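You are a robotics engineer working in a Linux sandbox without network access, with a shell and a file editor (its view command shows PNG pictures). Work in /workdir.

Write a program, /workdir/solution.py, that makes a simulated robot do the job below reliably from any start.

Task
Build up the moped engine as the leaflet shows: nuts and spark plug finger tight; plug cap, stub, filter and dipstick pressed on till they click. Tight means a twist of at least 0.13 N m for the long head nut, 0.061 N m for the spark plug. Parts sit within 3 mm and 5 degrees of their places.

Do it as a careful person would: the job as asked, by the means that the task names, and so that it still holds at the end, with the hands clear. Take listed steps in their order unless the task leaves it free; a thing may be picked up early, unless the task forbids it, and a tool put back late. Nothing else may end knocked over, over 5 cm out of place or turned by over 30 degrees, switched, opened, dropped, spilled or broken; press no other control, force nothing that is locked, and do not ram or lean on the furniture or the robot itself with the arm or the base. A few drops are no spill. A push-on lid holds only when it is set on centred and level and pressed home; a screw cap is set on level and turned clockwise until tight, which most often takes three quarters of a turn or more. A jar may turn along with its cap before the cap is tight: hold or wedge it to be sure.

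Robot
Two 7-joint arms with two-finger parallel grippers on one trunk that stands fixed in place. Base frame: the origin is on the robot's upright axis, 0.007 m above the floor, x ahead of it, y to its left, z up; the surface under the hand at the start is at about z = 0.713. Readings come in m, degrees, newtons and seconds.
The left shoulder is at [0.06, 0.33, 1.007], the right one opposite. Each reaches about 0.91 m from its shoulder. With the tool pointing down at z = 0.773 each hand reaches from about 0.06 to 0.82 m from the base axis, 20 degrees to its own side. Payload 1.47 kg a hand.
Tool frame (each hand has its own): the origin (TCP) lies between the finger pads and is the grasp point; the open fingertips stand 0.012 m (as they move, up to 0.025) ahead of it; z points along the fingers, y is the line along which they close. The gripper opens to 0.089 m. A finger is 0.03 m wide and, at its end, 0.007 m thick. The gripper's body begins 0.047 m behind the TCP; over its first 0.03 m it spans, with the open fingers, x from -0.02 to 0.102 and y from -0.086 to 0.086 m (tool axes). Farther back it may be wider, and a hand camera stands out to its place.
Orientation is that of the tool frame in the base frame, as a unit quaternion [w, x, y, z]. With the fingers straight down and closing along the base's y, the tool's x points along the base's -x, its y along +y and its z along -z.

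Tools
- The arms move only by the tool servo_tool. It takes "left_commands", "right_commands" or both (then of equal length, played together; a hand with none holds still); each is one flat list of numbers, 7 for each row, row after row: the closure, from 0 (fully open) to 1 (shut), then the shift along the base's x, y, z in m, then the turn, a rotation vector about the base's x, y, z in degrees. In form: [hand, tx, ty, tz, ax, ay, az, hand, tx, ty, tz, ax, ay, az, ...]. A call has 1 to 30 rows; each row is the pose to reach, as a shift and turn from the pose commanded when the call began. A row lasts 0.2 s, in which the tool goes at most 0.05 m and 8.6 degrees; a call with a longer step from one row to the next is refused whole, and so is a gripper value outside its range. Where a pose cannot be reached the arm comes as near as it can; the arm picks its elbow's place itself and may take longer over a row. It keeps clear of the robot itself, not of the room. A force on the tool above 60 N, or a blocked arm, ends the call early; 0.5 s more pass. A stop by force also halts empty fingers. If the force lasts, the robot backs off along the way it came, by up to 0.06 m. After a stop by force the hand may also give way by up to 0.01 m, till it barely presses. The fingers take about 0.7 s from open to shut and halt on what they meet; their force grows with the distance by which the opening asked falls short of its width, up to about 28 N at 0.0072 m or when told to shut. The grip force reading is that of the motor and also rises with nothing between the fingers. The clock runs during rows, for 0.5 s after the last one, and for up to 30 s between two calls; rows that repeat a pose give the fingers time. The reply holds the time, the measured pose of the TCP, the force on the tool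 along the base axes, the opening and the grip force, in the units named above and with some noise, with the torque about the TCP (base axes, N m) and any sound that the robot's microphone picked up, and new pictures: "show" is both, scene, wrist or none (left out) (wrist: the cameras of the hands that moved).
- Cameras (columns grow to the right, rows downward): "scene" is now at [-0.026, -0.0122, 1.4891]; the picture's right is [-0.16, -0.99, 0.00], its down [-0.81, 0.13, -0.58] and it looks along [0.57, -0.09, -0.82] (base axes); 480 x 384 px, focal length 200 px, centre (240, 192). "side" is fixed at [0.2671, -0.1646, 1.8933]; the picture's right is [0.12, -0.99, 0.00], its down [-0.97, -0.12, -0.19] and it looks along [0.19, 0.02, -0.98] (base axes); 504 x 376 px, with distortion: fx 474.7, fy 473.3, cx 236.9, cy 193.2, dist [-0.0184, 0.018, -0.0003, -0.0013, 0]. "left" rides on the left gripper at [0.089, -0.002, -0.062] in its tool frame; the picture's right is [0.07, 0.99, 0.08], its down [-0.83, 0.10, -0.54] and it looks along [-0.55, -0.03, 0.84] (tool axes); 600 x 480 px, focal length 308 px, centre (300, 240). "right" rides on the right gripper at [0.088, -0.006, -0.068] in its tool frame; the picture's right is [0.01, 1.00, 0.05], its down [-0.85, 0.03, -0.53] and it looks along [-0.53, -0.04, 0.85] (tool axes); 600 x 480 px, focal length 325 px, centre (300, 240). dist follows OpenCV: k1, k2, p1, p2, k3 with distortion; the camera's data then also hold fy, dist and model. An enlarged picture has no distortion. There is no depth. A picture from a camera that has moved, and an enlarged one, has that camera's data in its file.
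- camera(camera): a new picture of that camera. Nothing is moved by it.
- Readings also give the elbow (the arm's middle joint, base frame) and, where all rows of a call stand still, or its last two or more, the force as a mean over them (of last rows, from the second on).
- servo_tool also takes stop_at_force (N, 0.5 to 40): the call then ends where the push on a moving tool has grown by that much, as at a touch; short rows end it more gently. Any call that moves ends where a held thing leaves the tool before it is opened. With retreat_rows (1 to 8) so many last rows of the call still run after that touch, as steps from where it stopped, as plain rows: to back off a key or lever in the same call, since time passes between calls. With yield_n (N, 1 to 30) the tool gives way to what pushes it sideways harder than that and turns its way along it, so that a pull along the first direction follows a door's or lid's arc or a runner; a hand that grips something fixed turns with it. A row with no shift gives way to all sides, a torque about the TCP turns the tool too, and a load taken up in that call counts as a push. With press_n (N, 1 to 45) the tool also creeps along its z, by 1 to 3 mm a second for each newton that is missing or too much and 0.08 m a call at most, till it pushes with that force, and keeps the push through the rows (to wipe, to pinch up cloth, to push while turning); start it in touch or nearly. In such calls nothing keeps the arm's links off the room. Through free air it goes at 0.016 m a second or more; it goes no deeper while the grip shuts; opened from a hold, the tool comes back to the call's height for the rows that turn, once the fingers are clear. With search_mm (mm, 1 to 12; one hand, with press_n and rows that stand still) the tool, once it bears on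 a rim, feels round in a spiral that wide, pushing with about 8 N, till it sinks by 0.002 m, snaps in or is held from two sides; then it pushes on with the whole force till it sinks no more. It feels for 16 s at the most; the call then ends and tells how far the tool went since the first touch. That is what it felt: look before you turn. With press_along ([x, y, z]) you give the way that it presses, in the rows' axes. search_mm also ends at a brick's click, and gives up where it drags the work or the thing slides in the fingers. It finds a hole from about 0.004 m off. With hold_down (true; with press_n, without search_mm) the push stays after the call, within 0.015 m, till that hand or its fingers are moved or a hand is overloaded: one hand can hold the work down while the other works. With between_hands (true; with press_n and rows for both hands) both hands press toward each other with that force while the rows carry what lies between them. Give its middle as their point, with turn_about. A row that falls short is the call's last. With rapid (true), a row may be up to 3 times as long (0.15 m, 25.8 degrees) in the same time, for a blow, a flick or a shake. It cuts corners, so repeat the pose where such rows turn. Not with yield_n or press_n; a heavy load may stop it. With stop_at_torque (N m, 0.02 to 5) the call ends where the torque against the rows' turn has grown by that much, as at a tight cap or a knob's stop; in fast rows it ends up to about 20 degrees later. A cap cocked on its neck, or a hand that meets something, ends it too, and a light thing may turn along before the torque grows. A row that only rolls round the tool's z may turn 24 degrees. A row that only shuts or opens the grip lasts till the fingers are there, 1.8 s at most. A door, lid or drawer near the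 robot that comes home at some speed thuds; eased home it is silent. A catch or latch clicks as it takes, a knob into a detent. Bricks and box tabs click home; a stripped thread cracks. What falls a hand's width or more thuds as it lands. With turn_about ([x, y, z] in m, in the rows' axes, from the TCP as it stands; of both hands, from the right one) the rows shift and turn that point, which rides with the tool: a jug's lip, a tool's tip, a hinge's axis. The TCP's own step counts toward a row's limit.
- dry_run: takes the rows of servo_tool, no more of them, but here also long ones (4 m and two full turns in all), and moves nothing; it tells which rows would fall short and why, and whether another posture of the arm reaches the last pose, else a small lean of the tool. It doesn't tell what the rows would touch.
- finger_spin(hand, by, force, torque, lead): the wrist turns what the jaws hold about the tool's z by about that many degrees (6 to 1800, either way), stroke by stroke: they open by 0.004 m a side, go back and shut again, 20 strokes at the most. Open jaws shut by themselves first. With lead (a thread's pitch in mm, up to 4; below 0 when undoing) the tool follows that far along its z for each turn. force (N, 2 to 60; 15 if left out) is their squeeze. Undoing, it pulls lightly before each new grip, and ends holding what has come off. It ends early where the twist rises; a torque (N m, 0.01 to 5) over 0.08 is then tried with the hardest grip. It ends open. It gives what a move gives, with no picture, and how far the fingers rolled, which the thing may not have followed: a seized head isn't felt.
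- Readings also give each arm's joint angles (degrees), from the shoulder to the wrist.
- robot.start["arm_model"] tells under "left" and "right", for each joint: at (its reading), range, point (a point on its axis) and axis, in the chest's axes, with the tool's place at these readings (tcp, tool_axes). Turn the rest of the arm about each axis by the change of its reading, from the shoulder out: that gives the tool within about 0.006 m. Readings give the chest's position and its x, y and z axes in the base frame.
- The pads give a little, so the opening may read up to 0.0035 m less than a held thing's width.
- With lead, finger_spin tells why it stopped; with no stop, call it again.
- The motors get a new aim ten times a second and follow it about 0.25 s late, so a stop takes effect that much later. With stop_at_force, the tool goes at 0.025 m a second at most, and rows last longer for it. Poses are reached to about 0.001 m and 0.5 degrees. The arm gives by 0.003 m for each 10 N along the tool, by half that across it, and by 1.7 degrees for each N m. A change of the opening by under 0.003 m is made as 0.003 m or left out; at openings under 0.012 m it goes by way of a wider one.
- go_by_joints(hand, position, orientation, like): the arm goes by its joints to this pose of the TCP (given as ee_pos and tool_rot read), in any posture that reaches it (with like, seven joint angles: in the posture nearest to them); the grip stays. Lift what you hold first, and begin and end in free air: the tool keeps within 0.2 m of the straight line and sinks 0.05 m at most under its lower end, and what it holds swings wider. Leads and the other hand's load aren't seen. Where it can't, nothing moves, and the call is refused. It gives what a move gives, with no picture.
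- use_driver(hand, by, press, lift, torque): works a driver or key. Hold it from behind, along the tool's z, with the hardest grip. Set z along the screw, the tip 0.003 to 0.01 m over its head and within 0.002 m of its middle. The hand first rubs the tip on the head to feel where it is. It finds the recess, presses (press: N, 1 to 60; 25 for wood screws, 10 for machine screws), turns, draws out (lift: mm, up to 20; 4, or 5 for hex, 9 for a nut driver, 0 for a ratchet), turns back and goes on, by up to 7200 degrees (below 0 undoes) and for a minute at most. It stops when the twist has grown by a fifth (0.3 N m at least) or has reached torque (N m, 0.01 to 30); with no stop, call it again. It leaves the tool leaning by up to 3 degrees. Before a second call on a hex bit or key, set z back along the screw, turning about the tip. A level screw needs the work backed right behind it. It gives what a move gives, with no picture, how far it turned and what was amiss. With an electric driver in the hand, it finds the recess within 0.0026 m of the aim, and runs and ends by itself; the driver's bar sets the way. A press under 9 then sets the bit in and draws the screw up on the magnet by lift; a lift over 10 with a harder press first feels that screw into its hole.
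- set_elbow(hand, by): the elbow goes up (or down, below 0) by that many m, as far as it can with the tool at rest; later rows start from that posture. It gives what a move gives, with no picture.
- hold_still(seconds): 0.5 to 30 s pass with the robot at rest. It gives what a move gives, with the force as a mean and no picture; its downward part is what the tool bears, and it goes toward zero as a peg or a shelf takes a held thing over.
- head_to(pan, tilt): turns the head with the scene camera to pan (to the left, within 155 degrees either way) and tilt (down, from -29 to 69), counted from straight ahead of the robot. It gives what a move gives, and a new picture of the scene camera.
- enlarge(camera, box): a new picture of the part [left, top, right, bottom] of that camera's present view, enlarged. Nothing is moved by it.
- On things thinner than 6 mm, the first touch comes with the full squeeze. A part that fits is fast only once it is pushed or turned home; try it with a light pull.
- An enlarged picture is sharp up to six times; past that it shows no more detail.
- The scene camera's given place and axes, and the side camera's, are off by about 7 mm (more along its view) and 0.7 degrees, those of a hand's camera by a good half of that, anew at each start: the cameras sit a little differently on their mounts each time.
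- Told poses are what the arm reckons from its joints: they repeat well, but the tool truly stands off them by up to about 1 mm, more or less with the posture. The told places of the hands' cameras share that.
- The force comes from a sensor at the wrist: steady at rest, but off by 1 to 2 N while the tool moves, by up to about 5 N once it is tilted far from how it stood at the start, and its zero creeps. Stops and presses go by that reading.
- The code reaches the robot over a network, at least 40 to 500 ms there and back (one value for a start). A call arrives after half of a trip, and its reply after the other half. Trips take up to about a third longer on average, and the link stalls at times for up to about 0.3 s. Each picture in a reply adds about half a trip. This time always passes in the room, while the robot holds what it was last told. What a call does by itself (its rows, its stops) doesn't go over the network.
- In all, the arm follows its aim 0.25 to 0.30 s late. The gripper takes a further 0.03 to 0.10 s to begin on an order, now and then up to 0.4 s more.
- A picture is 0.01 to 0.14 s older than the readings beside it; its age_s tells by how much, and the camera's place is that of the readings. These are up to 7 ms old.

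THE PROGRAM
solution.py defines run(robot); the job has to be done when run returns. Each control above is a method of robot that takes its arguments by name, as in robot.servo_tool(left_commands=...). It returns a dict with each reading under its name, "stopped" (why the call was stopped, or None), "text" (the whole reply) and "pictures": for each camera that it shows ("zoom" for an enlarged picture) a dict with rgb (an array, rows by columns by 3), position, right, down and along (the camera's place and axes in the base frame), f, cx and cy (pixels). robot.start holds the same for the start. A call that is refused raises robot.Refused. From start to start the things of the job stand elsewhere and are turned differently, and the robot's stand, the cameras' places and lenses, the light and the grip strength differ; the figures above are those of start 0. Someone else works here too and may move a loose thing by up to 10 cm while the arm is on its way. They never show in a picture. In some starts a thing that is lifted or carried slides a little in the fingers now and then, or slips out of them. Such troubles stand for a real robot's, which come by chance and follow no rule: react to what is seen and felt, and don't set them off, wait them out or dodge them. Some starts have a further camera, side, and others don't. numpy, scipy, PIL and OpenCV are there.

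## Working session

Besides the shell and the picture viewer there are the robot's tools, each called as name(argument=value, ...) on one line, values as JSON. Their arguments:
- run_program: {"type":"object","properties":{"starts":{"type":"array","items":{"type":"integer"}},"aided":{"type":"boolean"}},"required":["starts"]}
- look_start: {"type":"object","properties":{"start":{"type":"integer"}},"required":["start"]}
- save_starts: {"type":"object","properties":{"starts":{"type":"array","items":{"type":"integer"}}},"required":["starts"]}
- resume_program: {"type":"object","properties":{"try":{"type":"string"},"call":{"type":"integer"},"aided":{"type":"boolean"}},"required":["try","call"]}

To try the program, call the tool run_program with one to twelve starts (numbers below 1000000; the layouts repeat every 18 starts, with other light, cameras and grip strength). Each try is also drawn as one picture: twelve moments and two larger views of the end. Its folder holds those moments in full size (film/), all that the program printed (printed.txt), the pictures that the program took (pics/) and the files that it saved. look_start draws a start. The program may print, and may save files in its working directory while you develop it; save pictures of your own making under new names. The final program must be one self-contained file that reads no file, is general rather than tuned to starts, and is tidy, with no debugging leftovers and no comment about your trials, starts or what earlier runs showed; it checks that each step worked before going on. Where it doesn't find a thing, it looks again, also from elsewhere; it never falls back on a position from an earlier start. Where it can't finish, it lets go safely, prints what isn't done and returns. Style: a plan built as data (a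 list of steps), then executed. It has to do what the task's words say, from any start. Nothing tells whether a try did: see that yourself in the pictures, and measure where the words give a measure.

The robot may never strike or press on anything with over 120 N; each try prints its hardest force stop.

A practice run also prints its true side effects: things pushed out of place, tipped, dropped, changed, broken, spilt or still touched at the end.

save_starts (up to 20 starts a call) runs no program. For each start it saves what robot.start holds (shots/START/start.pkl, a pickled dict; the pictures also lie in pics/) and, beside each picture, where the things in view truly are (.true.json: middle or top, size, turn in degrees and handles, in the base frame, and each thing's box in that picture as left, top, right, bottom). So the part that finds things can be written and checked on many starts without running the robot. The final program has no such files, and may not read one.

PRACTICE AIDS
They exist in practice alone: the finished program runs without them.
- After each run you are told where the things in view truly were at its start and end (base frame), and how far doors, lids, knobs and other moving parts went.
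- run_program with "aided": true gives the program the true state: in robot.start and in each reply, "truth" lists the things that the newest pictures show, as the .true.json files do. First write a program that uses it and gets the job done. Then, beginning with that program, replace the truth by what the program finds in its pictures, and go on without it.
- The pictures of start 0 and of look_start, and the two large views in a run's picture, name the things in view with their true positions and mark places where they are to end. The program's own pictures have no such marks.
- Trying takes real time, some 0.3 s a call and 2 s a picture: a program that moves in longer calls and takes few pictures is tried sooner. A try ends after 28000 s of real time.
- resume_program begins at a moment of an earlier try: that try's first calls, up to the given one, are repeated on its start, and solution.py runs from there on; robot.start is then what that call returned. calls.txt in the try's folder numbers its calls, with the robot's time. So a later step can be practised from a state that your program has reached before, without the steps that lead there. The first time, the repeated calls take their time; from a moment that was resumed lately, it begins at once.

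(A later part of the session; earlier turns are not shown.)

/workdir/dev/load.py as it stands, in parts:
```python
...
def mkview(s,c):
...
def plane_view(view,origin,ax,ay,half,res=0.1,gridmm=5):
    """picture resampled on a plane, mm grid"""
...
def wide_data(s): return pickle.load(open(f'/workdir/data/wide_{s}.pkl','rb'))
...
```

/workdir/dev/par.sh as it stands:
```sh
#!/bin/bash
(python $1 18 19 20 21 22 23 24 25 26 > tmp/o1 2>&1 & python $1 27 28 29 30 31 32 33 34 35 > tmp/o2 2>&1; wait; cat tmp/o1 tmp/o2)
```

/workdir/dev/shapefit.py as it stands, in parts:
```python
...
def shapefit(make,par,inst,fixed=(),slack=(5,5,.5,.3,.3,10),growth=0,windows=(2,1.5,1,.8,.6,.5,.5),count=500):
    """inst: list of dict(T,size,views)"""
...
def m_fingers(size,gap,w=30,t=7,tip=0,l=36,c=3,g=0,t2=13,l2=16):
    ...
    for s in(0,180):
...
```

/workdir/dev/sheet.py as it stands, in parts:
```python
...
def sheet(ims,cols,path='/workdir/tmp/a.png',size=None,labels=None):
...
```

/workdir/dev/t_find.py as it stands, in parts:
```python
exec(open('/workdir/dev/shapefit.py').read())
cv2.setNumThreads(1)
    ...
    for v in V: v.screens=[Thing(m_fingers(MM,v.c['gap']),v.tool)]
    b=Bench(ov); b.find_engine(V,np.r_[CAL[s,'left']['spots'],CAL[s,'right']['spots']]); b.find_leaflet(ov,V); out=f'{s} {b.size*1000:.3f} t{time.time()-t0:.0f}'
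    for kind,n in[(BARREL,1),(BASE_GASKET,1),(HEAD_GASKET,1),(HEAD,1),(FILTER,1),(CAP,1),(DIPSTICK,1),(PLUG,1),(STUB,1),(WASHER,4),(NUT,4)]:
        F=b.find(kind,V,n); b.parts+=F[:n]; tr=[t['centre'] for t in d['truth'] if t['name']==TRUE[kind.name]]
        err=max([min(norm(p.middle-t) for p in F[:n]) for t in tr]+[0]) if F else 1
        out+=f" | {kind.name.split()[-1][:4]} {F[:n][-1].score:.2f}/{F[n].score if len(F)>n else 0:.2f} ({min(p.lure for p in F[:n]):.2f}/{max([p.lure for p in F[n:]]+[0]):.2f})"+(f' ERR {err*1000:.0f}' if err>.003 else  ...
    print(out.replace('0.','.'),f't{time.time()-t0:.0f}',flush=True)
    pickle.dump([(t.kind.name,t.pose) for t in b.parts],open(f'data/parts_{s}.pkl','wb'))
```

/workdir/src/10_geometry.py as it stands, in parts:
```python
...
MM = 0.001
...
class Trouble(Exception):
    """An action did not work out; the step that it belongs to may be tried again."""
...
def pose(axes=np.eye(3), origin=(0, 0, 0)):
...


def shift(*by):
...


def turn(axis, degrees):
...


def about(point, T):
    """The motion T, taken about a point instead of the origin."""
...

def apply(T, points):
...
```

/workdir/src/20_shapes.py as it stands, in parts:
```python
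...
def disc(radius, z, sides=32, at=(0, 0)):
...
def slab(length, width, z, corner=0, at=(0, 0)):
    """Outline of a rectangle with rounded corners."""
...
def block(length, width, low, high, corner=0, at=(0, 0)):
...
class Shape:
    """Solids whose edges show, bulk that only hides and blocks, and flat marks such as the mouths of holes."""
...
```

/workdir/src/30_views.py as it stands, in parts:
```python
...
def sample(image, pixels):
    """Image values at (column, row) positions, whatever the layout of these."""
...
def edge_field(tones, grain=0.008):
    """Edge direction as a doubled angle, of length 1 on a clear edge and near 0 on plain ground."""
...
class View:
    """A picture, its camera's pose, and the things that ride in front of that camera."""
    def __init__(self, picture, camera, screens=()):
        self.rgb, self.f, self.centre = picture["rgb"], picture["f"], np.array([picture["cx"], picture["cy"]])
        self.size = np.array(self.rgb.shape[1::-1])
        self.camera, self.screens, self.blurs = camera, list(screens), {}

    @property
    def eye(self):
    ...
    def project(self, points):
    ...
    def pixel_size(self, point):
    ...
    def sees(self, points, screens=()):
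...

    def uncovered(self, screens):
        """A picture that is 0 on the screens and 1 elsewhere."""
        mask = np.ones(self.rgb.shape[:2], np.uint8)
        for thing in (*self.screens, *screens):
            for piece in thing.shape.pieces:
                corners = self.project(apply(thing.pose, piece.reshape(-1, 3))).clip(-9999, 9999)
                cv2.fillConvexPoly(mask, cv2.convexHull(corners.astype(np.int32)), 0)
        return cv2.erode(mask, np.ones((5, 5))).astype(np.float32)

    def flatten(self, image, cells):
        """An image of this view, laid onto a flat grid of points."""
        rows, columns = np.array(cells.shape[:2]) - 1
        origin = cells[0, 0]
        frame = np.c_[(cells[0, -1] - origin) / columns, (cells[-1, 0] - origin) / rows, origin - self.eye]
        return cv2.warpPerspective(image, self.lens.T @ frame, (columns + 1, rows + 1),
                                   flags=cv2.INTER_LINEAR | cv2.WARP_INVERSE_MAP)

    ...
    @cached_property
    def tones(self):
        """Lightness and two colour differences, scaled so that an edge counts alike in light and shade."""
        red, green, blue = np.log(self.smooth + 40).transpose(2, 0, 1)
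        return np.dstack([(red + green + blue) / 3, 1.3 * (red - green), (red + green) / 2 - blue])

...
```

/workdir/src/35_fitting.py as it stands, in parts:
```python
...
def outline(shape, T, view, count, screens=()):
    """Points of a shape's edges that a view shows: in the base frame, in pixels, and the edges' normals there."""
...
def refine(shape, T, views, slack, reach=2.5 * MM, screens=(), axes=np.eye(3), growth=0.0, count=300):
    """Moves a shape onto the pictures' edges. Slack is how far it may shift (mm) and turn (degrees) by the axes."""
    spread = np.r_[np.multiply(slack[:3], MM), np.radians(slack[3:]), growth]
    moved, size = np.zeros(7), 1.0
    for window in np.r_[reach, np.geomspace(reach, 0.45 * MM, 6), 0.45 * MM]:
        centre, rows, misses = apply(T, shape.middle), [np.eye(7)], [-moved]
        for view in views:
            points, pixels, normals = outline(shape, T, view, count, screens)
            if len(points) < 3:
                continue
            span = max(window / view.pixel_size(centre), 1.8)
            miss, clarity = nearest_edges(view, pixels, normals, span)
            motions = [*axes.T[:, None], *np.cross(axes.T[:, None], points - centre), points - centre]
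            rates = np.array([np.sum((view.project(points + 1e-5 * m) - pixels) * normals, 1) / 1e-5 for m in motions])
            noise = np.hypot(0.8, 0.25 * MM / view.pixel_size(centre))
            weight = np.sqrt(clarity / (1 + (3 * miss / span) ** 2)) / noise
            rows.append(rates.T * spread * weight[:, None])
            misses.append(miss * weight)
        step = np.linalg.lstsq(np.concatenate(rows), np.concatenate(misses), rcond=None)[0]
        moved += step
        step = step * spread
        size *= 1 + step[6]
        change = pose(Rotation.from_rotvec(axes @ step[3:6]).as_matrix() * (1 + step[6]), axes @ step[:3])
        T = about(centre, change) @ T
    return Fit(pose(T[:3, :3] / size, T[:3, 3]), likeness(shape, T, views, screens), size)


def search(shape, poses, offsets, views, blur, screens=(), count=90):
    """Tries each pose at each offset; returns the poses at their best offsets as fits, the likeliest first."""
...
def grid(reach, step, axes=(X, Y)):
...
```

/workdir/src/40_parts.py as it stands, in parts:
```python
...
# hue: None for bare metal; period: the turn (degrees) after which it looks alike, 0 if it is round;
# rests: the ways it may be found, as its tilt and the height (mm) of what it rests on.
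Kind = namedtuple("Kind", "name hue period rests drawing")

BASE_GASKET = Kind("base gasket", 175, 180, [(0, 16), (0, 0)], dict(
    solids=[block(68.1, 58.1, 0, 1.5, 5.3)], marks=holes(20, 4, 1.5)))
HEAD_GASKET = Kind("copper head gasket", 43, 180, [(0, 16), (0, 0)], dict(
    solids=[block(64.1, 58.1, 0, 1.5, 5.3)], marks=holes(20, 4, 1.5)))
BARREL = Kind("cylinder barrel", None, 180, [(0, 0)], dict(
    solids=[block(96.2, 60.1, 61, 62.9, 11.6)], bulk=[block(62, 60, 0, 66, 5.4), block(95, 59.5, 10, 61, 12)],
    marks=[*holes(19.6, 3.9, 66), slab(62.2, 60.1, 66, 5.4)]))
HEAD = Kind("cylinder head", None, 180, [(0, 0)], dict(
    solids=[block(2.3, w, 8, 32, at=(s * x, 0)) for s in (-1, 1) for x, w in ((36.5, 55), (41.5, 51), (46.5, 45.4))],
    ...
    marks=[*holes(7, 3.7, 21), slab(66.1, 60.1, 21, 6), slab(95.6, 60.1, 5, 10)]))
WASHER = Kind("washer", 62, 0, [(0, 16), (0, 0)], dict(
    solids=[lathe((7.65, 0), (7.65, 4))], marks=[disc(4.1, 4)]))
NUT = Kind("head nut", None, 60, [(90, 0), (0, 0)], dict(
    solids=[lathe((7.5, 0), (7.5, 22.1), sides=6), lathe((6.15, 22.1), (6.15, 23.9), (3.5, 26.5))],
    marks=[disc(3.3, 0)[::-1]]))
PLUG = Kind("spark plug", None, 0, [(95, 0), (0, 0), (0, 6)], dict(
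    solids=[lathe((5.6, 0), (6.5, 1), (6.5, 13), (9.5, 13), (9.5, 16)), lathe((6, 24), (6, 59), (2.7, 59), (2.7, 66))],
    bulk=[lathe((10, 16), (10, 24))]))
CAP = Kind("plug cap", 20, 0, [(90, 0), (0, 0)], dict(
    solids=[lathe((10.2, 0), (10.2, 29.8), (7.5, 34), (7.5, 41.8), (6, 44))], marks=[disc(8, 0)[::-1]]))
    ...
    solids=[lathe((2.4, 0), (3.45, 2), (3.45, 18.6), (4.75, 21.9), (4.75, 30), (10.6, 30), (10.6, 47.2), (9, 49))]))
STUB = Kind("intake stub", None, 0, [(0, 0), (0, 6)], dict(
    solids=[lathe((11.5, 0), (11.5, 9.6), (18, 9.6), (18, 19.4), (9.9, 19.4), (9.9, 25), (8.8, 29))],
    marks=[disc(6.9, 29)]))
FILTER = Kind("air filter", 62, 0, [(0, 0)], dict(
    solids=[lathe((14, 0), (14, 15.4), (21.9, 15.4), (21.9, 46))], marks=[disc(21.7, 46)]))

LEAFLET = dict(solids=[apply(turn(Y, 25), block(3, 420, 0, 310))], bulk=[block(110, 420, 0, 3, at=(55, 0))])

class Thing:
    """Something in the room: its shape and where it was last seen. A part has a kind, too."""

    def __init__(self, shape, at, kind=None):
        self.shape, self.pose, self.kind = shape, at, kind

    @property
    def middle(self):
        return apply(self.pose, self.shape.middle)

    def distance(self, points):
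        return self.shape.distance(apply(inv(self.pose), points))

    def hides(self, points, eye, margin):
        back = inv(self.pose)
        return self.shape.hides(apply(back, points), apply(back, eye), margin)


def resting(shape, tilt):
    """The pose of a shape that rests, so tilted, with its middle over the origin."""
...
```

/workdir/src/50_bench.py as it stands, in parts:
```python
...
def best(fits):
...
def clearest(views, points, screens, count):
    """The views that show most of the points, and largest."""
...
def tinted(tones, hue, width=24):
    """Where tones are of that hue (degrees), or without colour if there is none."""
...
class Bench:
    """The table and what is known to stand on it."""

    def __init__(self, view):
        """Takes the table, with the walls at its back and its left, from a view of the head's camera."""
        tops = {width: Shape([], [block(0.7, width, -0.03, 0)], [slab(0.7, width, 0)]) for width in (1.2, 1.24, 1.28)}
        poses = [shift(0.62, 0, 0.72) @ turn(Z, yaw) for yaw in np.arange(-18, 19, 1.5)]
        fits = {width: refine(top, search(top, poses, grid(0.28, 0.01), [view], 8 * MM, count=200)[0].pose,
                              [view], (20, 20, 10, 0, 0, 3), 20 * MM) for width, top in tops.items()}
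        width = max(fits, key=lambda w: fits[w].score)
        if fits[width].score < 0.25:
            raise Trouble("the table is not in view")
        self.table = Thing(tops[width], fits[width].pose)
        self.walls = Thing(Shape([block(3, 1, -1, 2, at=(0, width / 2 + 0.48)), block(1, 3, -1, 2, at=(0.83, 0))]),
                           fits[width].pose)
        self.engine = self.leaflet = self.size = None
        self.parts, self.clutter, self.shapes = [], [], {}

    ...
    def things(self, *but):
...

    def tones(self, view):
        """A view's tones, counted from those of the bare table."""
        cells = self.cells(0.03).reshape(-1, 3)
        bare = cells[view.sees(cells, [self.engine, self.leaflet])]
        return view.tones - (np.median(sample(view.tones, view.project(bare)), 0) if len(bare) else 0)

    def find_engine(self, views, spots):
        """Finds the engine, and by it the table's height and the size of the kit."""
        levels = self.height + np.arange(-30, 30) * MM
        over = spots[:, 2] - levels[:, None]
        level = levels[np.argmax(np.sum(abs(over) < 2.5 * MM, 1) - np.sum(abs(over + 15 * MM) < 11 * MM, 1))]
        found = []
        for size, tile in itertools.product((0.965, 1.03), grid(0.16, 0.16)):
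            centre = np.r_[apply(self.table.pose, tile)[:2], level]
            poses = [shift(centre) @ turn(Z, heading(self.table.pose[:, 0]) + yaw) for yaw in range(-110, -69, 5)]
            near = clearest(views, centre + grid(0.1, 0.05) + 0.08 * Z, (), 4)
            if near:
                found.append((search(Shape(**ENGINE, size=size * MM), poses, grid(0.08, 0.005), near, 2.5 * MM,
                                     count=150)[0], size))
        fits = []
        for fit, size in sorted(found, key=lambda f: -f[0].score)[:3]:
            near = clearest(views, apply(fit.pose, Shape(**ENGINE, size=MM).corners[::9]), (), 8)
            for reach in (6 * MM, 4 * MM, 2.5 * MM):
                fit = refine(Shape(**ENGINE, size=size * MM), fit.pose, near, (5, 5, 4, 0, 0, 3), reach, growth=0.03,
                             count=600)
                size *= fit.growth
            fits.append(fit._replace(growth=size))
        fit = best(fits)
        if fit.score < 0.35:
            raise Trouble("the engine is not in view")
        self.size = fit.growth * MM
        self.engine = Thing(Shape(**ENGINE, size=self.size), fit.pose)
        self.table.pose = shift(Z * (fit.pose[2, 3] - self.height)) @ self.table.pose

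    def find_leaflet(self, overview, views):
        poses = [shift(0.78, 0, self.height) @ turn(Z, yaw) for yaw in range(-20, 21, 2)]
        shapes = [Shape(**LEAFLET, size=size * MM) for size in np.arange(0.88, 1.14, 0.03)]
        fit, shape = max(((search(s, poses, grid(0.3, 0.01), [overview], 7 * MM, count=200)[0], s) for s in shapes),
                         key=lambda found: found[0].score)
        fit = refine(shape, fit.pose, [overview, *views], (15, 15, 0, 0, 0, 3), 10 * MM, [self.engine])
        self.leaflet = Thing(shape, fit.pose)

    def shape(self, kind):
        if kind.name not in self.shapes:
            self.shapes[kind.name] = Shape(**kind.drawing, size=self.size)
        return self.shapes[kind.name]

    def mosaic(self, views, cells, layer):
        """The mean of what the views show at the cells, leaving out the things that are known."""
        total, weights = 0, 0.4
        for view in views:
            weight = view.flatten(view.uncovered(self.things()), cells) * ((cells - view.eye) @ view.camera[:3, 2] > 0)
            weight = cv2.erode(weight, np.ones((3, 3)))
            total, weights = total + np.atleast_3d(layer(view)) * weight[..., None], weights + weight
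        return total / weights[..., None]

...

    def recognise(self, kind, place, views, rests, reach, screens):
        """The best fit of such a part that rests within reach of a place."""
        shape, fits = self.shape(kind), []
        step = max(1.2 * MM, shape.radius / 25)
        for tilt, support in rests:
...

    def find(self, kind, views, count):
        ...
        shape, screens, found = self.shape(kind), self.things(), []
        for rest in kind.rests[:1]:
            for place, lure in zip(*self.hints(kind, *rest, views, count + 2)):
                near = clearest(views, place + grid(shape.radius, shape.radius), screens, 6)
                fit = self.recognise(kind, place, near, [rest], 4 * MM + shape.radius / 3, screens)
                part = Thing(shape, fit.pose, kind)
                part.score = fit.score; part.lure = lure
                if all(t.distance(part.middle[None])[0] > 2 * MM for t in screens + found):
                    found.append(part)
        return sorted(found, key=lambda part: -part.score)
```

View /workdir/tmp/a.png

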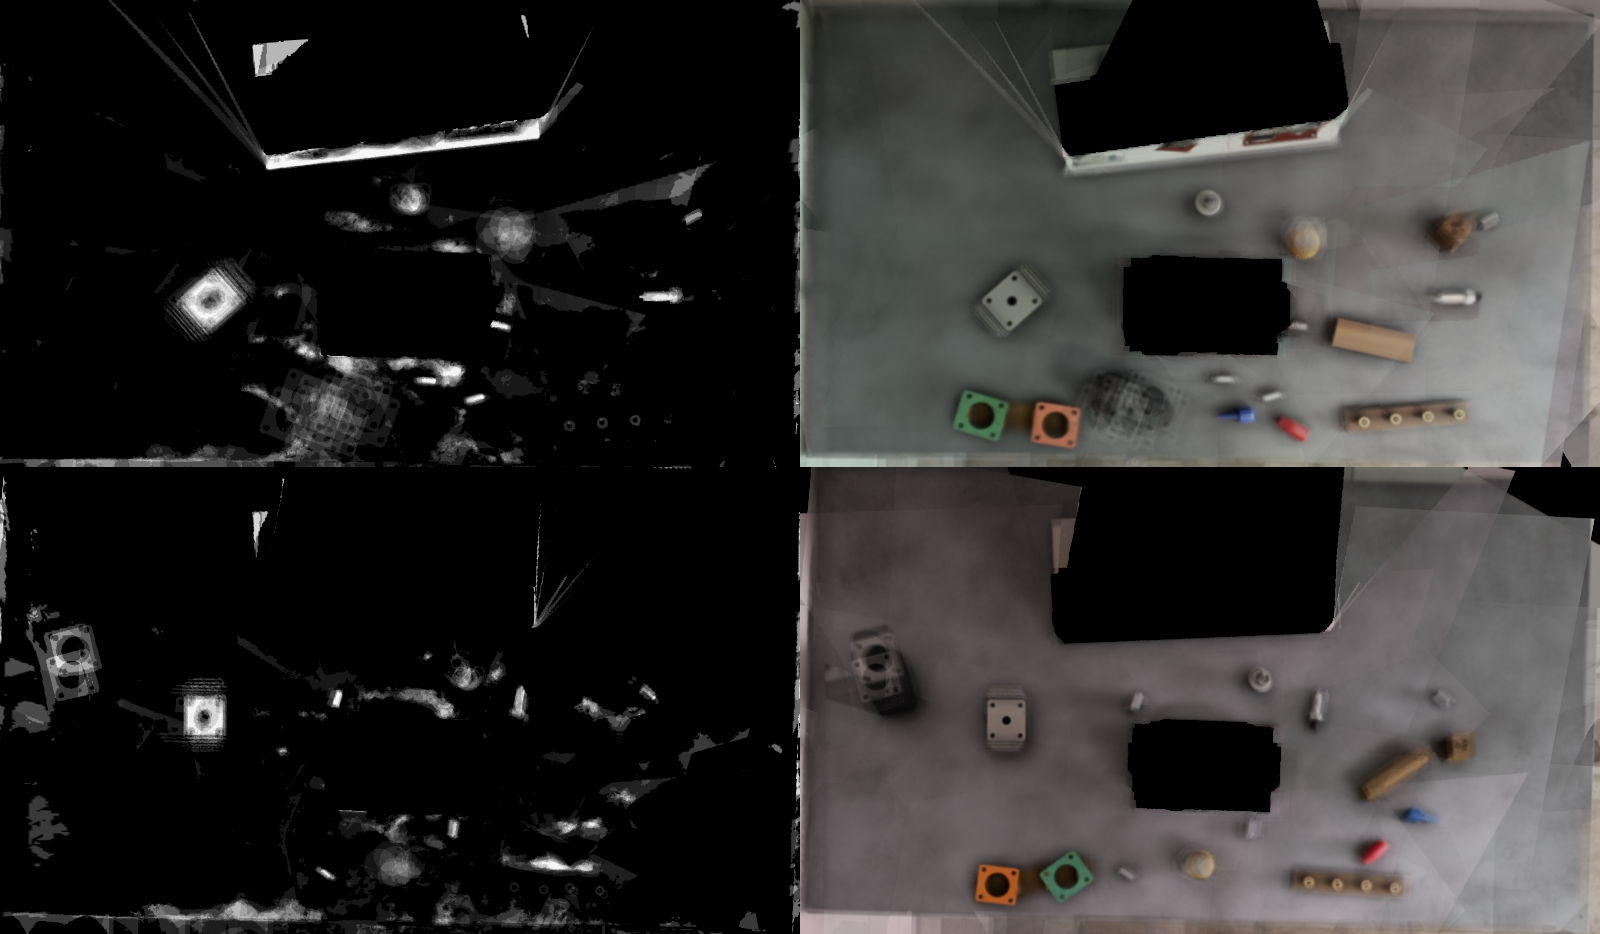

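```bash
cd /workdir && python - <<'E'
s=open('src/30_views.py').read()
a=s.index('    def uncovered'); b=s.index('    def flatten')
s=s[:a]+'''    def cover(self, things):
        """A picture that is 1 on these things and 0 elsewhere."""
        mask = np.zeros(self.rgb.shape[:2], np.uint8)
        for thing in things:
            for piece in thing.shape.pieces:
                corners = self.project(apply(thing.pose, piece.reshape(-1, 3))).clip(-9999, 9999)
                cv2.fillConvexPoly(mask, cv2.convexHull(corners.astype(np.int32)), 1)
        return mask

    def without_print(self, width):
        """This view with dark marks of up to that angular width wiped off bright ground."""
        rgb = cv2.morphologyEx(self.rgb, cv2.MORPH_CLOSE, np.ones((int(width * self.f) | 1,) * 2))
        return View(dict(rgb=rgb, f=self.f, cx=self.centre[0], cy=self.centre[1]), self.camera, self.screens)

'''+s[b:]
s=s.replace('''        self.camera, self.screens, self.blurs = camera, list(screens), {}
''','''        self.camera, self.screens, self.blurs, self.ground = camera, list(screens), {}, None
''')
open('src/30_views.py','w').write(s)

s=open('src/40_parts.py').read()
s=s.replace(", marks=[disc(21.7, 46)]","")
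s=s.replace('''# rests: the ways it may be found, as its tilt and the height (mm) of what it rests on.
Kind = namedtuple("Kind", "name hue period rests drawing")''','''# ring: radius and height of the circle that gives it away when it stands;
# rests: the ways it may be found, as its tilt and the height of what it rests on.
Kind = namedtuple("Kind", "name hue period ring rests drawing")''')
for a,b in[('175, 180, ','(20, 1.5)'),('43, 180, ','(20, 1.5)'),('barrel", None, 180, ','(19.6, 66)'),('head", None, 180, ','(7, 21)'),('"washer", 62, 0, ','(7.65, 4)'),('nut", None, 60, ','(6.8, 22)'),('plug", None, 0, ','(6, 59)'),('cap", 20, 0, ','(7, 43)'),('238, 0, ','(10, 48)'),('stub", None, 0, ','(6.9, 29)'),('filter", 62, 0, ','(21.9, 46)')]:
    assert a in s; s=s.replace(a,a+b+', ')
open('src/40_parts.py','w').write(s)

s=open('src/50_bench.py').read()
a=s.index('    def tones('); b=s.index('    def find_engine')
s=s[:a]+'''    def tones(self, view):
        """A view's tones, counted from those of the bare table."""
        if view.ground is None:
            cells = self.cells(0.015).reshape(-1, 3)
            bare = view.project(cells[view.sees(cells, [self.engine, self.leaflet])])
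            view.ground = np.median(sample(view.tones, bare) if len(bare) > 9 else view.tones[0], 0)
        return view.tones - view.ground

'''+s[b:]
a=s.index('    def find_leaflet('); b=s.index('    def shape(')
s=s[:a]+'''    def find_leaflet(self, overview, views):
        """Finds the leaflet's stand, and takes the table's outline anew from the hands' views."""
        plain = [overview.without_print(0.03)] + [view.without_print(0.08) for view in views]
        poses = [shift(0.78, 0, self.height) @ turn(Z, yaw) for yaw in range(-20, 21, 2)]
        fit = best(search(Shape(**LEAFLET, size=size), poses, grid(0.3, 0.01), plain[:1], 7 * MM, count=200)[0]
                   ._replace(growth=size) for size in np.arange(0.88, 1.14, 0.04) * MM)
        closer = refine(Shape(**LEAFLET, size=fit.growth), fit.pose, plain, (15, 15, 0, 0, 1, 3), 25 * MM,
                        [self.engine], growth=0.02)
        self.leaflet = Thing(Shape(**LEAFLET, size=fit.growth * closer.growth), closer.pose)
        self.table.pose = self.walls.pose = refine(self.table.shape, self.table.pose, [overview, *views],
                                                   (10, 10, 0, 0, 0, 1), 15 * MM, self.things(), count=900).pose

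'''+s[b:]
a=s.index('    def mosaic('); b=s.index('    def recognise(')
s=s[:a]+'''    def mosaic(self, views, cells):
        """The mean of the tones that the views show at the cells, leaving out the things that are known."""
        total, weights = 0, 0.1
        for view in views:
            free = cv2.distanceTransform(np.pad(1 - view.cover(view.screens + self.things()), 1), cv2.DIST_L2, 3)
            weight = view.flatten((free[1:-1, 1:-1] - 2).clip(0, 15) / 15, cells)
            weight *= (cells - view.eye) @ view.camera[:3, 2] > 0
            total, weights = total + view.flatten(self.tones(view), cells) * weight[..., None], weights + weight
        return total / weights[..., None]

    def hints(self, kind, tilt, support, views, count):
        """Places that suggest such a part: by its ring if it stands, else as a coloured or a bright patch."""
        shape, step = self.shape(kind), 1.5 * MM
        radius, z = self.size * np.array(kind.ring)
        cells = self.cells(step) + Z * (support * MM + (apply(resting(shape, tilt), shape.middle)[2] if tilt else z))
        tones = self.mosaic(views, cells)
        if not tilt:
            v, u = np.mgrid[-20:21, -20:21]
            ring = np.exp(-(np.hypot(u, v) - radius / step) ** 2 + 2j * np.arctan2(v, u))
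            field = edge_field(tones, 0.06) / abs(ring).sum()
            lure = cv2.filter2D(field[..., 0], -1, ring.real) + cv2.filter2D(field[..., 1], -1, ring.imag)
        else:
            lure = tinted(tones, kind.hue).astype(np.float32)
            if kind.hue is None:
                lure *= cv2.morphologyEx(tones[..., 0], cv2.MORPH_TOPHAT,
                                         cv2.getStructuringElement(cv2.MORPH_ELLIPSE, (13, 13)))
            lure = cv2.GaussianBlur(lure, (0, 0), 0.25 * shape.radius / step)
        peaks = (lure == ndimage.maximum_filter(lure, int(2 * shape.radius / step))) & (lure > 0.02)
        return cells[peaks][np.argsort(-lure[peaks])[:count]], np.sort(lure[peaks])[::-1]

    def colour_share(self, part, views):
        """The share of a part's edges that have its colour on one side."""
        shares = [np.zeros(1)]
        for view in views:
            _, pixels, normals = outline(part.shape, part.pose, view, 100, self.things(part))
            aside = normals * 2 * MM / view.pixel_size(part.middle)
            sides = sample(self.tones(view), np.array([pixels - aside, pixels + aside]))
            shares.append(tinted(sides, part.kind.hue).any(0))
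        return np.concatenate(shares).mean()

'''+s[b:]
s=s.replace("part.lure = lure","part.lure = lure; part.col = self.colour_share(part, near); part.score *= min(1, part.col / 0.5)").replace("count + 2)):","2 * count + 3)):")
open('src/50_bench.py','w').write(s)
s=open('src/35_fitting.py').read()
s=s.replace("*np.cross(axes.T[:, None], points - centre), points - centre]","*np.cross(axes.T[:, None], points - centre), points - T[:3, 3]]")
s=s.replace('''.as_matrix() * (1 + step[6]), axes @ step[:3])
        T = about(centre, change) @ T''','''.as_matrix(), axes @ step[:3])
        T = about(centre, change) @ T @ pose(np.eye(3) * (1 + step[6]))''')
open('src/35_fitting.py','w').write(s)
s=open('dev/t_find.py').read()
s=s.replace('''+[0]):.2f})"''','''+[0]):.2f}) c{min(p.col for p in F[:n]):.1f}"''')
s+='''    cells=b.cells(.003)+Z*.006; P=b.parts; b.parts=[]; m=b.mosaic(V,cells); cv2.imwrite(f'tmp/m{s}.png',(m[::-1,::-1,0]*200+100).clip(0,255))\n'''
open('dev/t_find.py','w').write(s)
E
bash dev/par.sh dev/t_find.py | sed 's/\.//g'; python -c "
exec(open('dev/load.py').read()); sheet([cv2.imread(f'tmp/m{s}.png') for s in range(18,36)],4)"
```

```text
18 1040 t5 | barr 87/17 (92/27) c10 | gask 91/12 (89/88) c10 | gask 92/29 (88/58) c10 | head 71/18 (91/64) c10 | filt 84/33 (78/25) c6 | cap 84/15 (96/55) c10 | dips 62/00 (92/00) c10 | plug 46/28 (34/19) c10 | stub 74/25 (83/57) c10 | wash 50/37 (49/41) c7 | nut 30/29 (30/36) c10 ERR 331 t21
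[ WARN:0@21471] global loadsavecpp:1063 imwrite_ Unsupported depth image for selected encoder is fallbacked to CV_8U
19 1037 t5 | barr 92/33 (93/34) c10 | gask 87/00 (88/91) c10 | gask 92/27 (91/60) c10 | head 77/26 (94/93) c10 | filt 74/07 (77/45) c5 | cap 84/42 (97/100) c10 | dips 57/00 (95/00) c9 | plug 48/33 (46/49) c10 ERR 3 | stub 69/32 (81/79) c10 | wash 56/54 (64/70) c8 ERR 47 | nut 45/42 (27/78) c10 ERR 49 t20
20 1011 t5 | barr 88/19 (92/41) c10 | gask 89/00 (86/88) c10 | gask 92/22 (88/55) c10 | head 71/17 (92/94) c10 | filt 72/37 (82/35) c4 | cap 81/77 (98/60) c10 | dips 66/00 (91/00) c10 | plug 53/20 (31/35) c10 | stub 75/20 (84/81) c10 | wash 61/58 (62/70) c9 ERR 48 | nut 20/20 (26/42) c10 ERR 304 t21
21 1013 t5 | barr 84/22 (91/42) c10 | gask 79/09 (85/88) c10 | gask 83/28 (88/60) c10 | head 62/15 (92/89) c10 | filt 80/24 (83/40) c5 | cap 81/40 (98/100) c10 | dips 62/00 (94/00) c10 | plug 43/18 (34/33) c10 | stub 72/16 (80/56) c10 | wash 64/61 (75/89) c10 | nut 33/23 (33/40) c10 ERR 5 t22
22 936 t4 | barr 89/15 (93/41) c10 | gask 91/00 (89/85) c10 | gask 90/24 (85/55) c10 | head 54/20 (90/90) c10 | filt 75/40 (80/29) c4 | cap 75/49 (98/100) c10 | dips 60/00 (93/00) c10 | plug 44/24 (16/26) c9 ERR 1139 | stub 67/18 (74/74) c10 | wash 65/64 (69/87) c10 | nut 22/22 (29/45) c10 ERR 216 t21
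23 942 t5 | barr 89/42 (92/44) c10 | gask 86/00 (88/90) c10 | gask 91/27 (90/48) c10 | head 62/20 (89/87) c10 | filt 76/42 (71/37) c5 | cap 80/20 (98/76) c10 | dips 60/00 (92/00) c9 | plug 46/24 (27/23) c10 | stub 75/19 (82/59) c10 | wash 65/55 (52/51) c9 ERR 44 | nut 43/25 (25/38) c9 ERR 138 t20
24 1025 t5 | barr 92/21 (93/40) c10 | gask 93/28 (88/90) c10 | gask 94/33 (90/68) c10 | head 68/15 (91/71) c10 | filt 85/21 (81/39) c6 | cap 84/37 (96/96) c10 | dips 69/00 (92/00) c10 | plug 54/26 (45/26) c10 | stub 75/19 (82/71) c10 | wash 69/22 (74/38) c10 | nut 23/20 (38/30) c10 ERR 174 t22
25 1024 t5 | barr 90/20 (93/32) c10 | gask 94/18 (90/92) c10 | gask 94/10 (92/38) c10 | head 74/10 (94/60) c10 | filt 68/32 (55/27) c5 | cap 79/72 (97/34) c10 | dips 66/00 (95/00) c10 | plug 55/19 (41/22) c10 | stub 62/13 (83/35) c10 | wash 50/26 (51/36) c10 | nut 43/30 (30/39) c9 t21
26 1021 t5 | barr 90/30 (94/32) c10 | gask 84/00 (88/91) c10 | gask 91/18 (91/61) c10 | head 63/20 (91/89) c10 | filt 67/00 (74/35) c4 | cap 82/28 (97/87) c10 | dips 57/00 (93/00) c10 | plug 56/17 (42/28) c10 | stub 69/09 (82/57) c10 | wash 58/54 (62/63) c9 ERR 48 | nut 44/30 (28/44) c10 ERR 3 t21
27 998 t5 | barr 90/24 (92/30) c10 | gask 88/00 (86/86) c10 | gask 87/12 (86/77) c10 | head 69/11 (94/69) c10 | filt 84/38 (81/29) c6 | cap 74/55 (99/100) c10 | dips 46/00 (85/00) c8 | plug 55/23 (36/23) c10 | stub 74/19 (80/70) c10 | wash 63/00 (73/34) c10 | nut 25/24 (27/35) c10 ERR 362 t19
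[ WARN:0@19284] global loadsavecpp:1063 imwrite_ Unsupported depth image for selected encoder is fallbacked to CV_8U
28 938 t4 | barr 81/27 (92/25) c10 ERR 3 | gask 91/00 (91/93) c10 | gask 93/14 (93/44) c10 | head 67/21 (92/62) c10 ERR 3 | filt 67/39 (61/29) c5 | cap 82/46 (99/32) c10 | dips 58/00 (93/00) c9 | plug 35/23 (24/38) c10 | stub 52/21 (71/76) c10 | wash 60/23 (46/43) c10 ERR 3 | nut 24/18 (33/25) c10 ERR 467 t21
29 954 t5 | barr 91/21 (94/30) c10 | gask 90/22 (91/90) c10 | gask 93/36 (90/45) c10 | head 66/23 (90/93) c10 | filt 84/33 (76/28) c5 | cap 86/28 (97/64) c10 | dips 63/00 (93/00) c10 | plug 53/35 (14/18) c10 | stub 68/30 (84/76) c10 | wash 69/66 (66/64) c9 ERR 44 | nut 39/29 (22/31) c10 ERR 83 t21
30 940 t5 | barr 79/18 (93/39) c10 | gask 85/00 (87/90) c10 | gask 91/24 (90/75) c10 | head 66/23 (89/90) c10 | filt 80/01 (78/30) c5 | cap 79/30 (98/97) c10 | dips 56/00 (94/00) c10 | plug 31/28 (21/31) c10 ERR 587 | stub 68/14 (75/69) c10 | wash 47/44 (56/61) c9 ERR 44 | nut 43/40 (32/39) c10 ERR 90 t21
31 966 t4 | barr 82/22 (93/31) c10 | gask 92/00 (88/88) c10 | gask 90/26 (88/59) c10 | head 71/26 (93/91) c10 | filt 54/31 (41/31) c4 | cap 78/21 (98/32) c10 | dips 57/00 (94/00) c10 | plug 53/21 (46/35) c10 | stub 63/13 (69/64) c10 | wash 47/44 (66/64) c10 ERR 44 | nut 42/29 (35/54) c10 ERR 4 t22
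32 1004 t5 | barr 79/28 (90/51) c10 | gask 90/00 (91/92) c10 | gask 92/22 (92/67) c10 | head 65/18 (93/93) c10 | filt 55/30 (41/47) c5 | cap 76/26 (97/73) c10 | dips 53/00 (93/00) c10 | plug 28/27 (73/58) c10 ERR 752 | stub 25/21 (50/69) c10 ERR 587 | wash 59/59 (68/78) c9 ERR 46 | nut 32/29 (50/87) c10 ERR 259 t19
33 1014 t5 | barr 92/30 (92/27) c10 | gask 92/00 (87/88) c10 | gask 92/24 (88/53) c10 | head 76/17 (93/94) c10 | filt 71/13 (81/35) c4 | cap 81/26 (97/90) c10 | dips 68/00 (95/00) c10 | plug 26/22 (31/34) c9 ERR 584 | stub 67/13 (83/75) c10 | wash 55/51 (66/70) c8 ERR 46 | nut 28/19 (28/57) c10 ERR 96 t23
34 928 t5 | barr 87/42 (92/32) c10 | gask 92/00 (89/86) c10 | gask 86/30 (86/50) c9 | head 63/27 (86/93) c10 | filt 83/36 (80/35) c6 | cap 77/64 (99/100) c10 | dips 58/00 (94/00) c10 | plug 48/44 (40/30) c10 | stub 66/11 (81/72) c10 | wash 59/51 (62/62) c9 ERR 44 | nut 48/25 (43/46) c10 ERR 4 t22
35 1054 t5 | barr 90/34 (91/36) c10 | gask 86/00 (85/85) c10 | gask 88/17 (85/58) c10 | head 64/17 (89/88) c10 | filt 86/37 (79/34) c5 | cap 77/63 (97/13) c10 | dips 52/00 (96/00) c10 | plug 23/19 (26/29) c10 ERR 384 | stub 61/41 (77/71) c10 | wash 61/57 (69/73) c9 ERR 47 | nut 19/18 (26/47) c10 ERR 238 t20
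```

View /workdir/tmp/a.png

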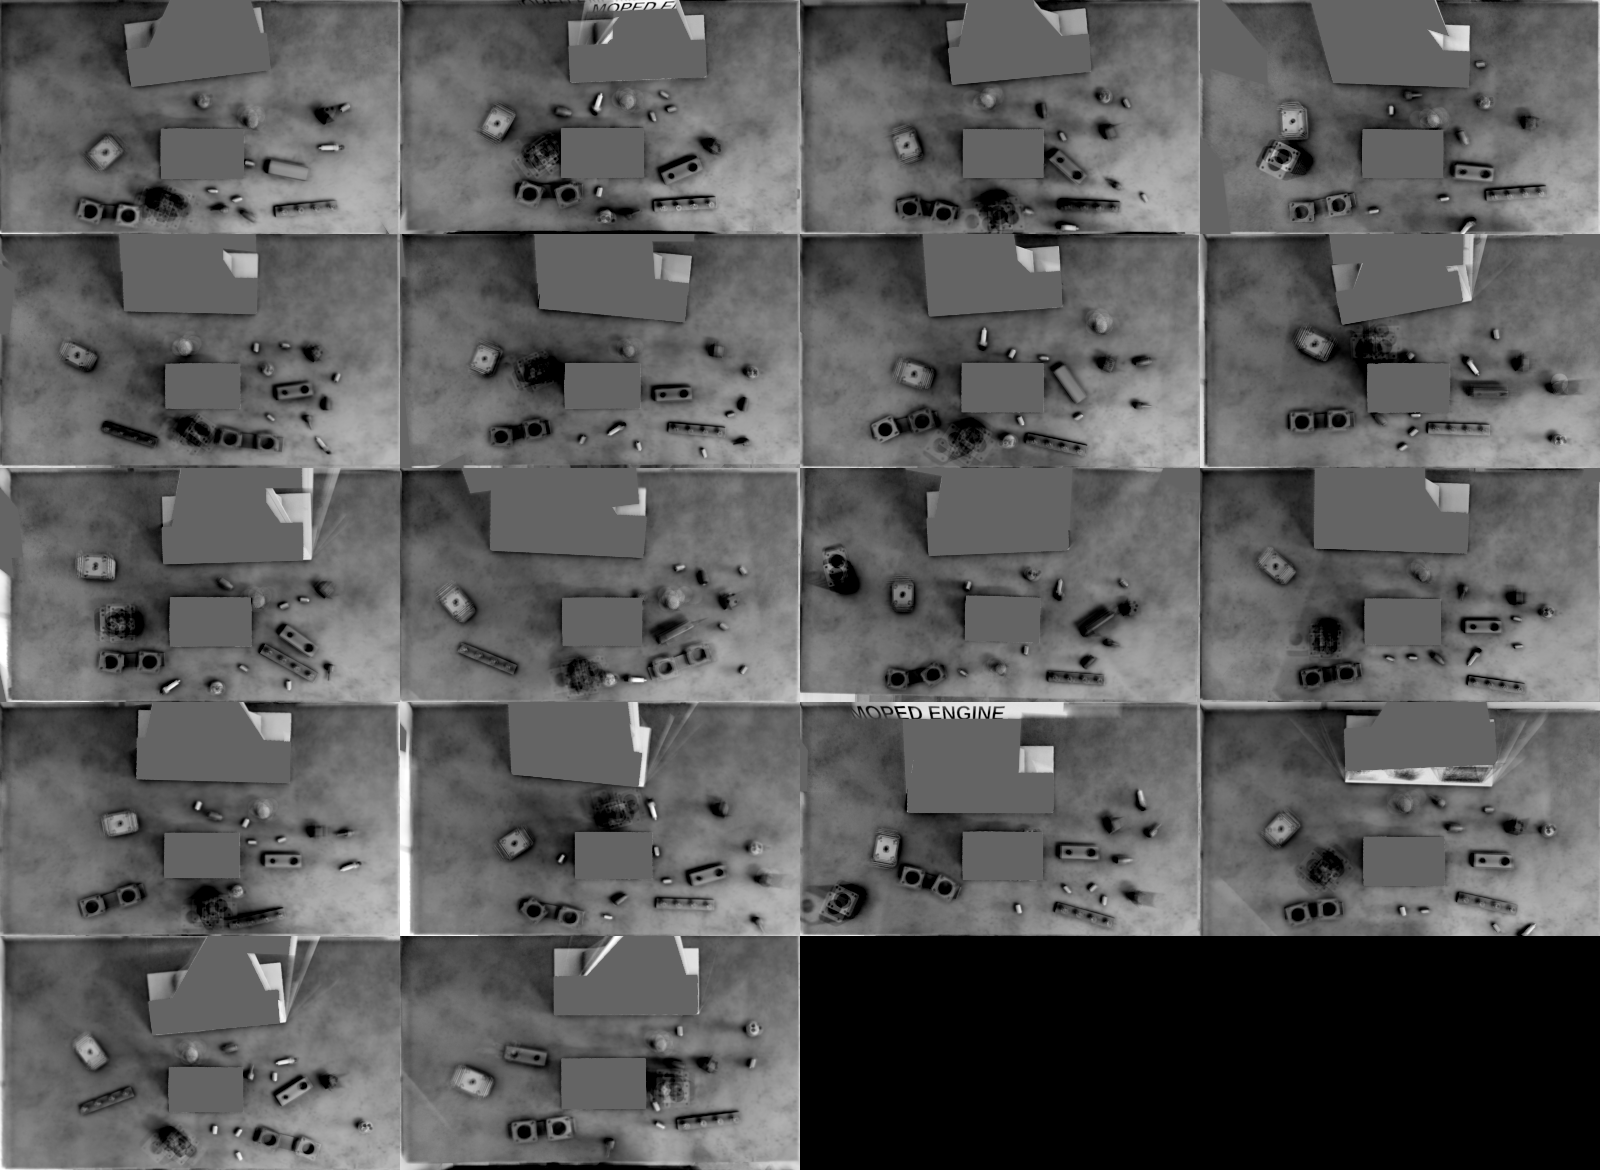

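```bash
cd /workdir && python - <<'E'
s=open('src/40_parts.py').read()
s=s.replace('''# ring: radius and height of the circle that gives it away when it stands;
''','''# ring: radius and height of the round edge that gives it away when it stands; face: those of a circle of its hue;
''').replace("ring rests","ring face rests")
for a,b in[('175, 180, (20, 1.5), ','(24, 1.5)'),('43, 180, (20, 1.5), ','(24, 1.5)'),('(19.6, 66), ','(25, 66)'),('180, (7, 21), ','(14, 21)'),('0, (7.65, 4), ','(6, 4)'),('(6.8, 22), ','(2, 13)'),('0, (6, 59), ','(2, 42)'),('(7, 43), ','(4, 22)'),('(10, 48), ','(4, 40)'),('0, (6.9, 29), ','(14, 19)'),('0, (21.9, 46), ','(10, 46)')]:
    assert s.count(a)==1,a; s=s.replace(a,a+b+', ')
s=s.replace('filter", 62','filter", None').replace("bulk=[block(110, 420, 0, 3, at=(55, 0))]","bulk=[block(190, 420, 0, 3, at=(95, 0))]")
open('src/40_parts.py','w').write(s)
s=open('src/50_bench.py').read()
a=s.index('    def __init__(self, view)'); b=s.index('    @property')
s=s[:a]+'''    def __init__(self):
        self.table = self.walls = self.engine = self.leaflet = self.size = None
        self.parts, self.clutter, self.shapes = [], [], {}

    def find_table(self, overview, views=()):
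        """Finds the table, which has a wall at its back and one at its left."""
        poses = [shift(0.62, 0, self.height if self.engine else 0.72) @ turn(Z, y) for y in np.arange(-18, 19, 1.5)]
        fits = {}
        for width in np.arange(1.18, 1.29, 0.02):
            top = Shape([], [block(0.7, width, -0.03, 0)], [slab(0.7, width, 0)])
            rough = search(top, poses, grid(0.28, 0.01), [overview], 8 * MM, count=200)[0]
            fits[top] = refine(top, rough.pose, [overview, *views], (20, 20, 0 if self.engine else 8, 0, 0, 3), 25 * MM,
                               self.things(), count=900)
        top = max(fits, key=lambda shape: fits[shape].score)
        if fits[top].score < 0.2:
            raise Trouble("the table is not in view")
        self.table = Thing(top, fits[top].pose)
        back, left, _ = top.corners.max(0)
        self.walls = Thing(Shape([block(3, 1, -1, 2, at=(0, left + 0.485)), block(1, 3, -1, 2, at=(back + 0.485, 0))]),
                           fits[top].pose)

'''+s[b:]
a=s.index('    def find_leaflet('); b=s.index('    def shape(')
s=s[:a]+'''    def find_leaflet(self, overview, views):
        plain = [overview.without_print(0.03)] + [view.without_print(0.08) for view in views]
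        poses = [shift(0.78, 0, self.height) @ turn(Z, yaw) for yaw in range(-20, 21, 2)]
        fits = []
        for size in np.arange(0.9, 1.12, 0.04) * MM:
            shape = Shape(**LEAFLET, size=size)
            fit = search(shape, poses, grid(0.3, 0.01), plain[:1], 7 * MM, count=200)[0]
            near = plain[:1] + clearest(plain[1:], apply(fit.pose, grid(0.22, 0.02, [Y])), [self.engine], 6)
            fit = search(shape, [fit.pose @ turn(Z, yaw) for yaw in range(-4, 5, 2)], grid(0.05, 0.004), near, 4 * MM,
                         [self.engine], 200)[0]
            fit = refine(shape, fit.pose, near, (15, 15, 0, 0, 1, 3), 12 * MM, [self.engine], growth=0.02)
            fits.append(fit._replace(growth=size * fit.growth))
        self.leaflet = Thing(Shape(**LEAFLET, size=best(fits).growth), best(fits).pose)

'''+s[b:]
a=s.index('    def colour_share('); b=s.index('    def recognise(')
s=s[:a]+'''    def colour_share(self, part, views):
        """How much of a part's face has the colour that it should have."""
        face = apply(part.pose, self.size * disc(*part.kind.face, 12))
        tones = np.concatenate([sample(self.tones(v), v.project(face[v.sees(face, self.things(part))])) for v in views])
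        lit = tones[:, 0] + 0.6 * norm(tones[:, 1:], axis=1) > -0.25
        return np.sum(lit & tinted(tones, part.kind.hue)) / max(len(tones), 1)

'''+s[b:]
s=s.replace('''        peaks = (lure ==''','''        lure[[0, 1, 2, -3, -2, -1]] = lure[:, :12] = lure[:, -12:] = 0
        for thing in self.things():
            margin = 12 * MM if thing is self.leaflet else 3 * MM
            near = norm(cells - thing.middle, axis=2) < thing.shape.radius + margin
            lure[near] *= thing.distance(cells[near]) > margin
        peaks = (lure ==''').replace("2 * count + 3)):","2 * count + 5)):").replace("4 * MM + shape.radius / 3,","4 * MM + (0.6 * shape.radius if rest[0] else 0),")
s=s.replace("for rest in kind.rests[:1]:\n","for rest in kind.rests:\n            if sum(part.score > 0.4 for part in found) >= count:\n                break\n").replace("                fit = self.recognise(","                if not near:\n                    continue\n                fit = self.recognise(")
s=s.replace('''                if all(t.distance(part.middle[None])[0] > 2 * MM for t in screens + found):
                    found.append(part)
        return sorted(found, key=lambda part: -part.score)''','''                found.append(part)
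        apart = []
        for part in sorted(found, key=lambda p: -p.score):
            if all(t.distance(part.middle[None])[0] > 4 * MM for t in screens + apart):
                apart.append(part)
        return apart''')
open('src/50_bench.py','w').write(s)
s=open('dev/t_find.py').read()
s=s.replace("b=Bench(ov);","b=Bench(); b.find_table(ov); w0=b.walls.distance(np.array([[.05,0,1]]))[0];").replace("b.find_leaflet(ov,V);","b.find_leaflet(ov,V); b.find_table(ov,V); w1=b.walls.distance(np.array([[.05,0,1]]))[0];").replace("t{time.time()-t0:.0f}'\n","t{time.time()-t0:.0f} w{w0:.3f} {w1:.3f}'\n",1)
a=s.index("        out+=f"); b=s.index("    print(out")
s=s[:a]+'''        if err>.004 or not F or F[:n][-1].score<.45 or (len(F)>n and F[n].score>F[n-1].score-.2): out+=f" | {kind.name.split()[-1][:4]} {F[:n][-1].score if F else 0:.2f}/{F[n].score if len(F)>n else 0:.2f}"+(f' ERR {err*1000:.0f}' if err>.004 else '')\n'''+s[b:]
s=s.replace(".clip(0,255))",".clip(0,255).astype('u1'))")
open('dev/t_find.py','w').write(s)
E
bash dev/par.sh dev/t_find.py | sed 's/\.//g'
```

```text
18 1040 t8 w494 500 | plug 46/28 | wash 50/39 | nut 29/22 ERR 5 t35
19 1037 t7 w547 562 | wash 55/45 | nut 45/09 ERR 5 t30
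20 1011 t7 w675 700 | wash 58/43 | nut 28/23 ERR 288 t33
21 1013 t7 w755 748 | plug 43/21 | nut 33/23 ERR 5 t32
22 936 t7 w576 587 | wash 65/57 | nut 44/23 ERR 5 t28
23 942 t7 w671 676 | nut 41/25 t29
24 1025 t8 w660 674 | nut 39/24 ERR 5 t35
25 1024 t7 w515 505 | nut 42/26 t28
26 1021 t8 w677 652 | wash 54/46 | nut 44/23 ERR 5 t30
27 998 t7 w565 609 | dips 43/00 | nut 40/28 ERR 146 t33
28 938 t7 w504 520 | plug 35/27 | nut 23/18 ERR 354 t33
29 954 t7 w565 562 | plug 53/34 | nut 43/39 t28
30 940 t7 w637 660 | plug 41/31 | wash 47/44 ERR 44 | nut 39/35 t32
31 964 t7 w593 588 | wash 47/44 ERR 44 | nut 42/29 ERR 4 t28
32 1004 t7 w541 594 | plug 41/21 | wash 59/49 | nut 37/34 t35
33 1014 t7 w539 525 | plug 43/30 | wash 51/46 | nut 45/25 ERR 5 t30
34 928 t7 w513 496 | wash 58/50 ERR 44 t29
35 1054 t7 w518 527 | wash 57/48 | nut 46/21 ERR 5 t32
```

```bash
cd /workdir && cat > /tmp/a.py <<'E'
exec(open('/workdir/dev/shapefit.py').read())
E=pickle.load(open('data/engine.pkl','rb'))
ims=[];lab=[]
for s in range(18,36):
    d=wide_data(s); T=E[s][0]
    V=[mkview(s,c) for c in d['log'] if c['tag']=='survey']
    for v in V: v.screens=[Thing(m_fingers(MM,v.c['gap']),v.tool)]
    def edge(ax,o,rng,span):
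        a=np.arange(*rng,.001); b=np.arange(*span,.01); P=apply(T,a[:,None,None]*ax+b[None,:,None]*o); tot=0;n=0
        for v in V:
            ok=v.sees(P.reshape(-1,3)).reshape(P.shape[:2]); g=sample(v.tones,v.project(P))[...,0]; ok=ok[4:]&ok[:-4]; tot=tot+((g[4:]-g[:-4])*ok).sum(1); n=n+ok.sum(1)
        return round(a[2:-2][np.argmax(abs(tot)/(n+10))],3)
    print(s,round(E[s][1],3),edge(-X,Y,(.35,.75),(-.2,.4)),edge(X,Y,(.45,.85),(-.2,.4)),edge(-Y,X,(.2,.4),(-.4,.6)),edge(Y,X,(.38,.55),(.35,.6)), 'left near/far',edge(-X,Y,(.35,.75),(-.24,-.1)),edge(-X,Y,(.35,.75),(.1,.4)))
    if s in(20,27,28,30,31,34):
        F=pickle.load(open(f'data/parts_{s}.pkl','rb')); P=[]
        for n,p in F:
            if n=='washer' and min(norm(p[:3,3]-t['centre']) for t in d['truth'])>.01: P.append(p[:3,3])
        for t in d['truth']:
            if 'nut' in t['name'] and min(norm(p[:3,3]-t['centre']) for n,p in F)>.025: P.append(np.array(t['centre']))
        for p in P:
            for v in clearest(V,p+grid(.02,.02),[Thing(Shape(**ENGINE,size=MM),T)],3): ims.append(plane_view(v,p,-Y,X,(40,40),res=.5,gridmm=200)); lab.append(s)
sheet(ims,9,labels=lab)
E
time python /tmp/a.py
```

```text
18 1.041 0.556 0.651 0.35 0.464 left near/far 0.556 0.556
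19 1.04 0.553 0.651 0.24 0.464 left near/far 0.555 0.552
20 1.01 0.554 0.647 0.241 0.464 left near/far 0.554 0.554
21 1.011 0.549 0.648 0.282 0.466 left near/far 0.372 0.549
22 0.937 0.563 0.644 0.24 0.463 left near/far 0.562 0.555
23 0.944 0.561 0.646 0.24 0.465 left near/far 0.373 0.561
24 1.025 0.549 0.65 0.316 0.466 left near/far 0.549 0.55
25 1.025 0.557 0.65 0.368 0.463 left near/far 0.557 0.556
26 1.022 0.557 0.649 0.35 0.46 left near/far 0.557 0.548
27 0.999 0.558 0.648 0.242 0.46 left near/far 0.559 0.558
28 0.951 0.561 0.643 0.239 0.463 left near/far 0.563 0.559
29 0.955 0.56 0.645 0.24 0.465 left near/far 0.562 0.56
30 0.943 0.561 0.645 0.238 0.465 left near/far 0.561 0.561
31 0.965 0.561 0.647 0.344 0.465 left near/far 0.56 0.562
32 1.005 0.557 0.646 0.239 0.464 left near/far 0.557 0.549
33 1.014 0.556 0.648 0.3 0.464 left near/far 0.557 0.556
34 0.929 0.563 0.645 0.319 0.464 left near/far 0.564 0.563
35 1.054 0.554 0.649 0.248 0.464 left near/far 0.554 0.554
real	0m9.955s
user	0m9.154s
sys	0m0.775s
```

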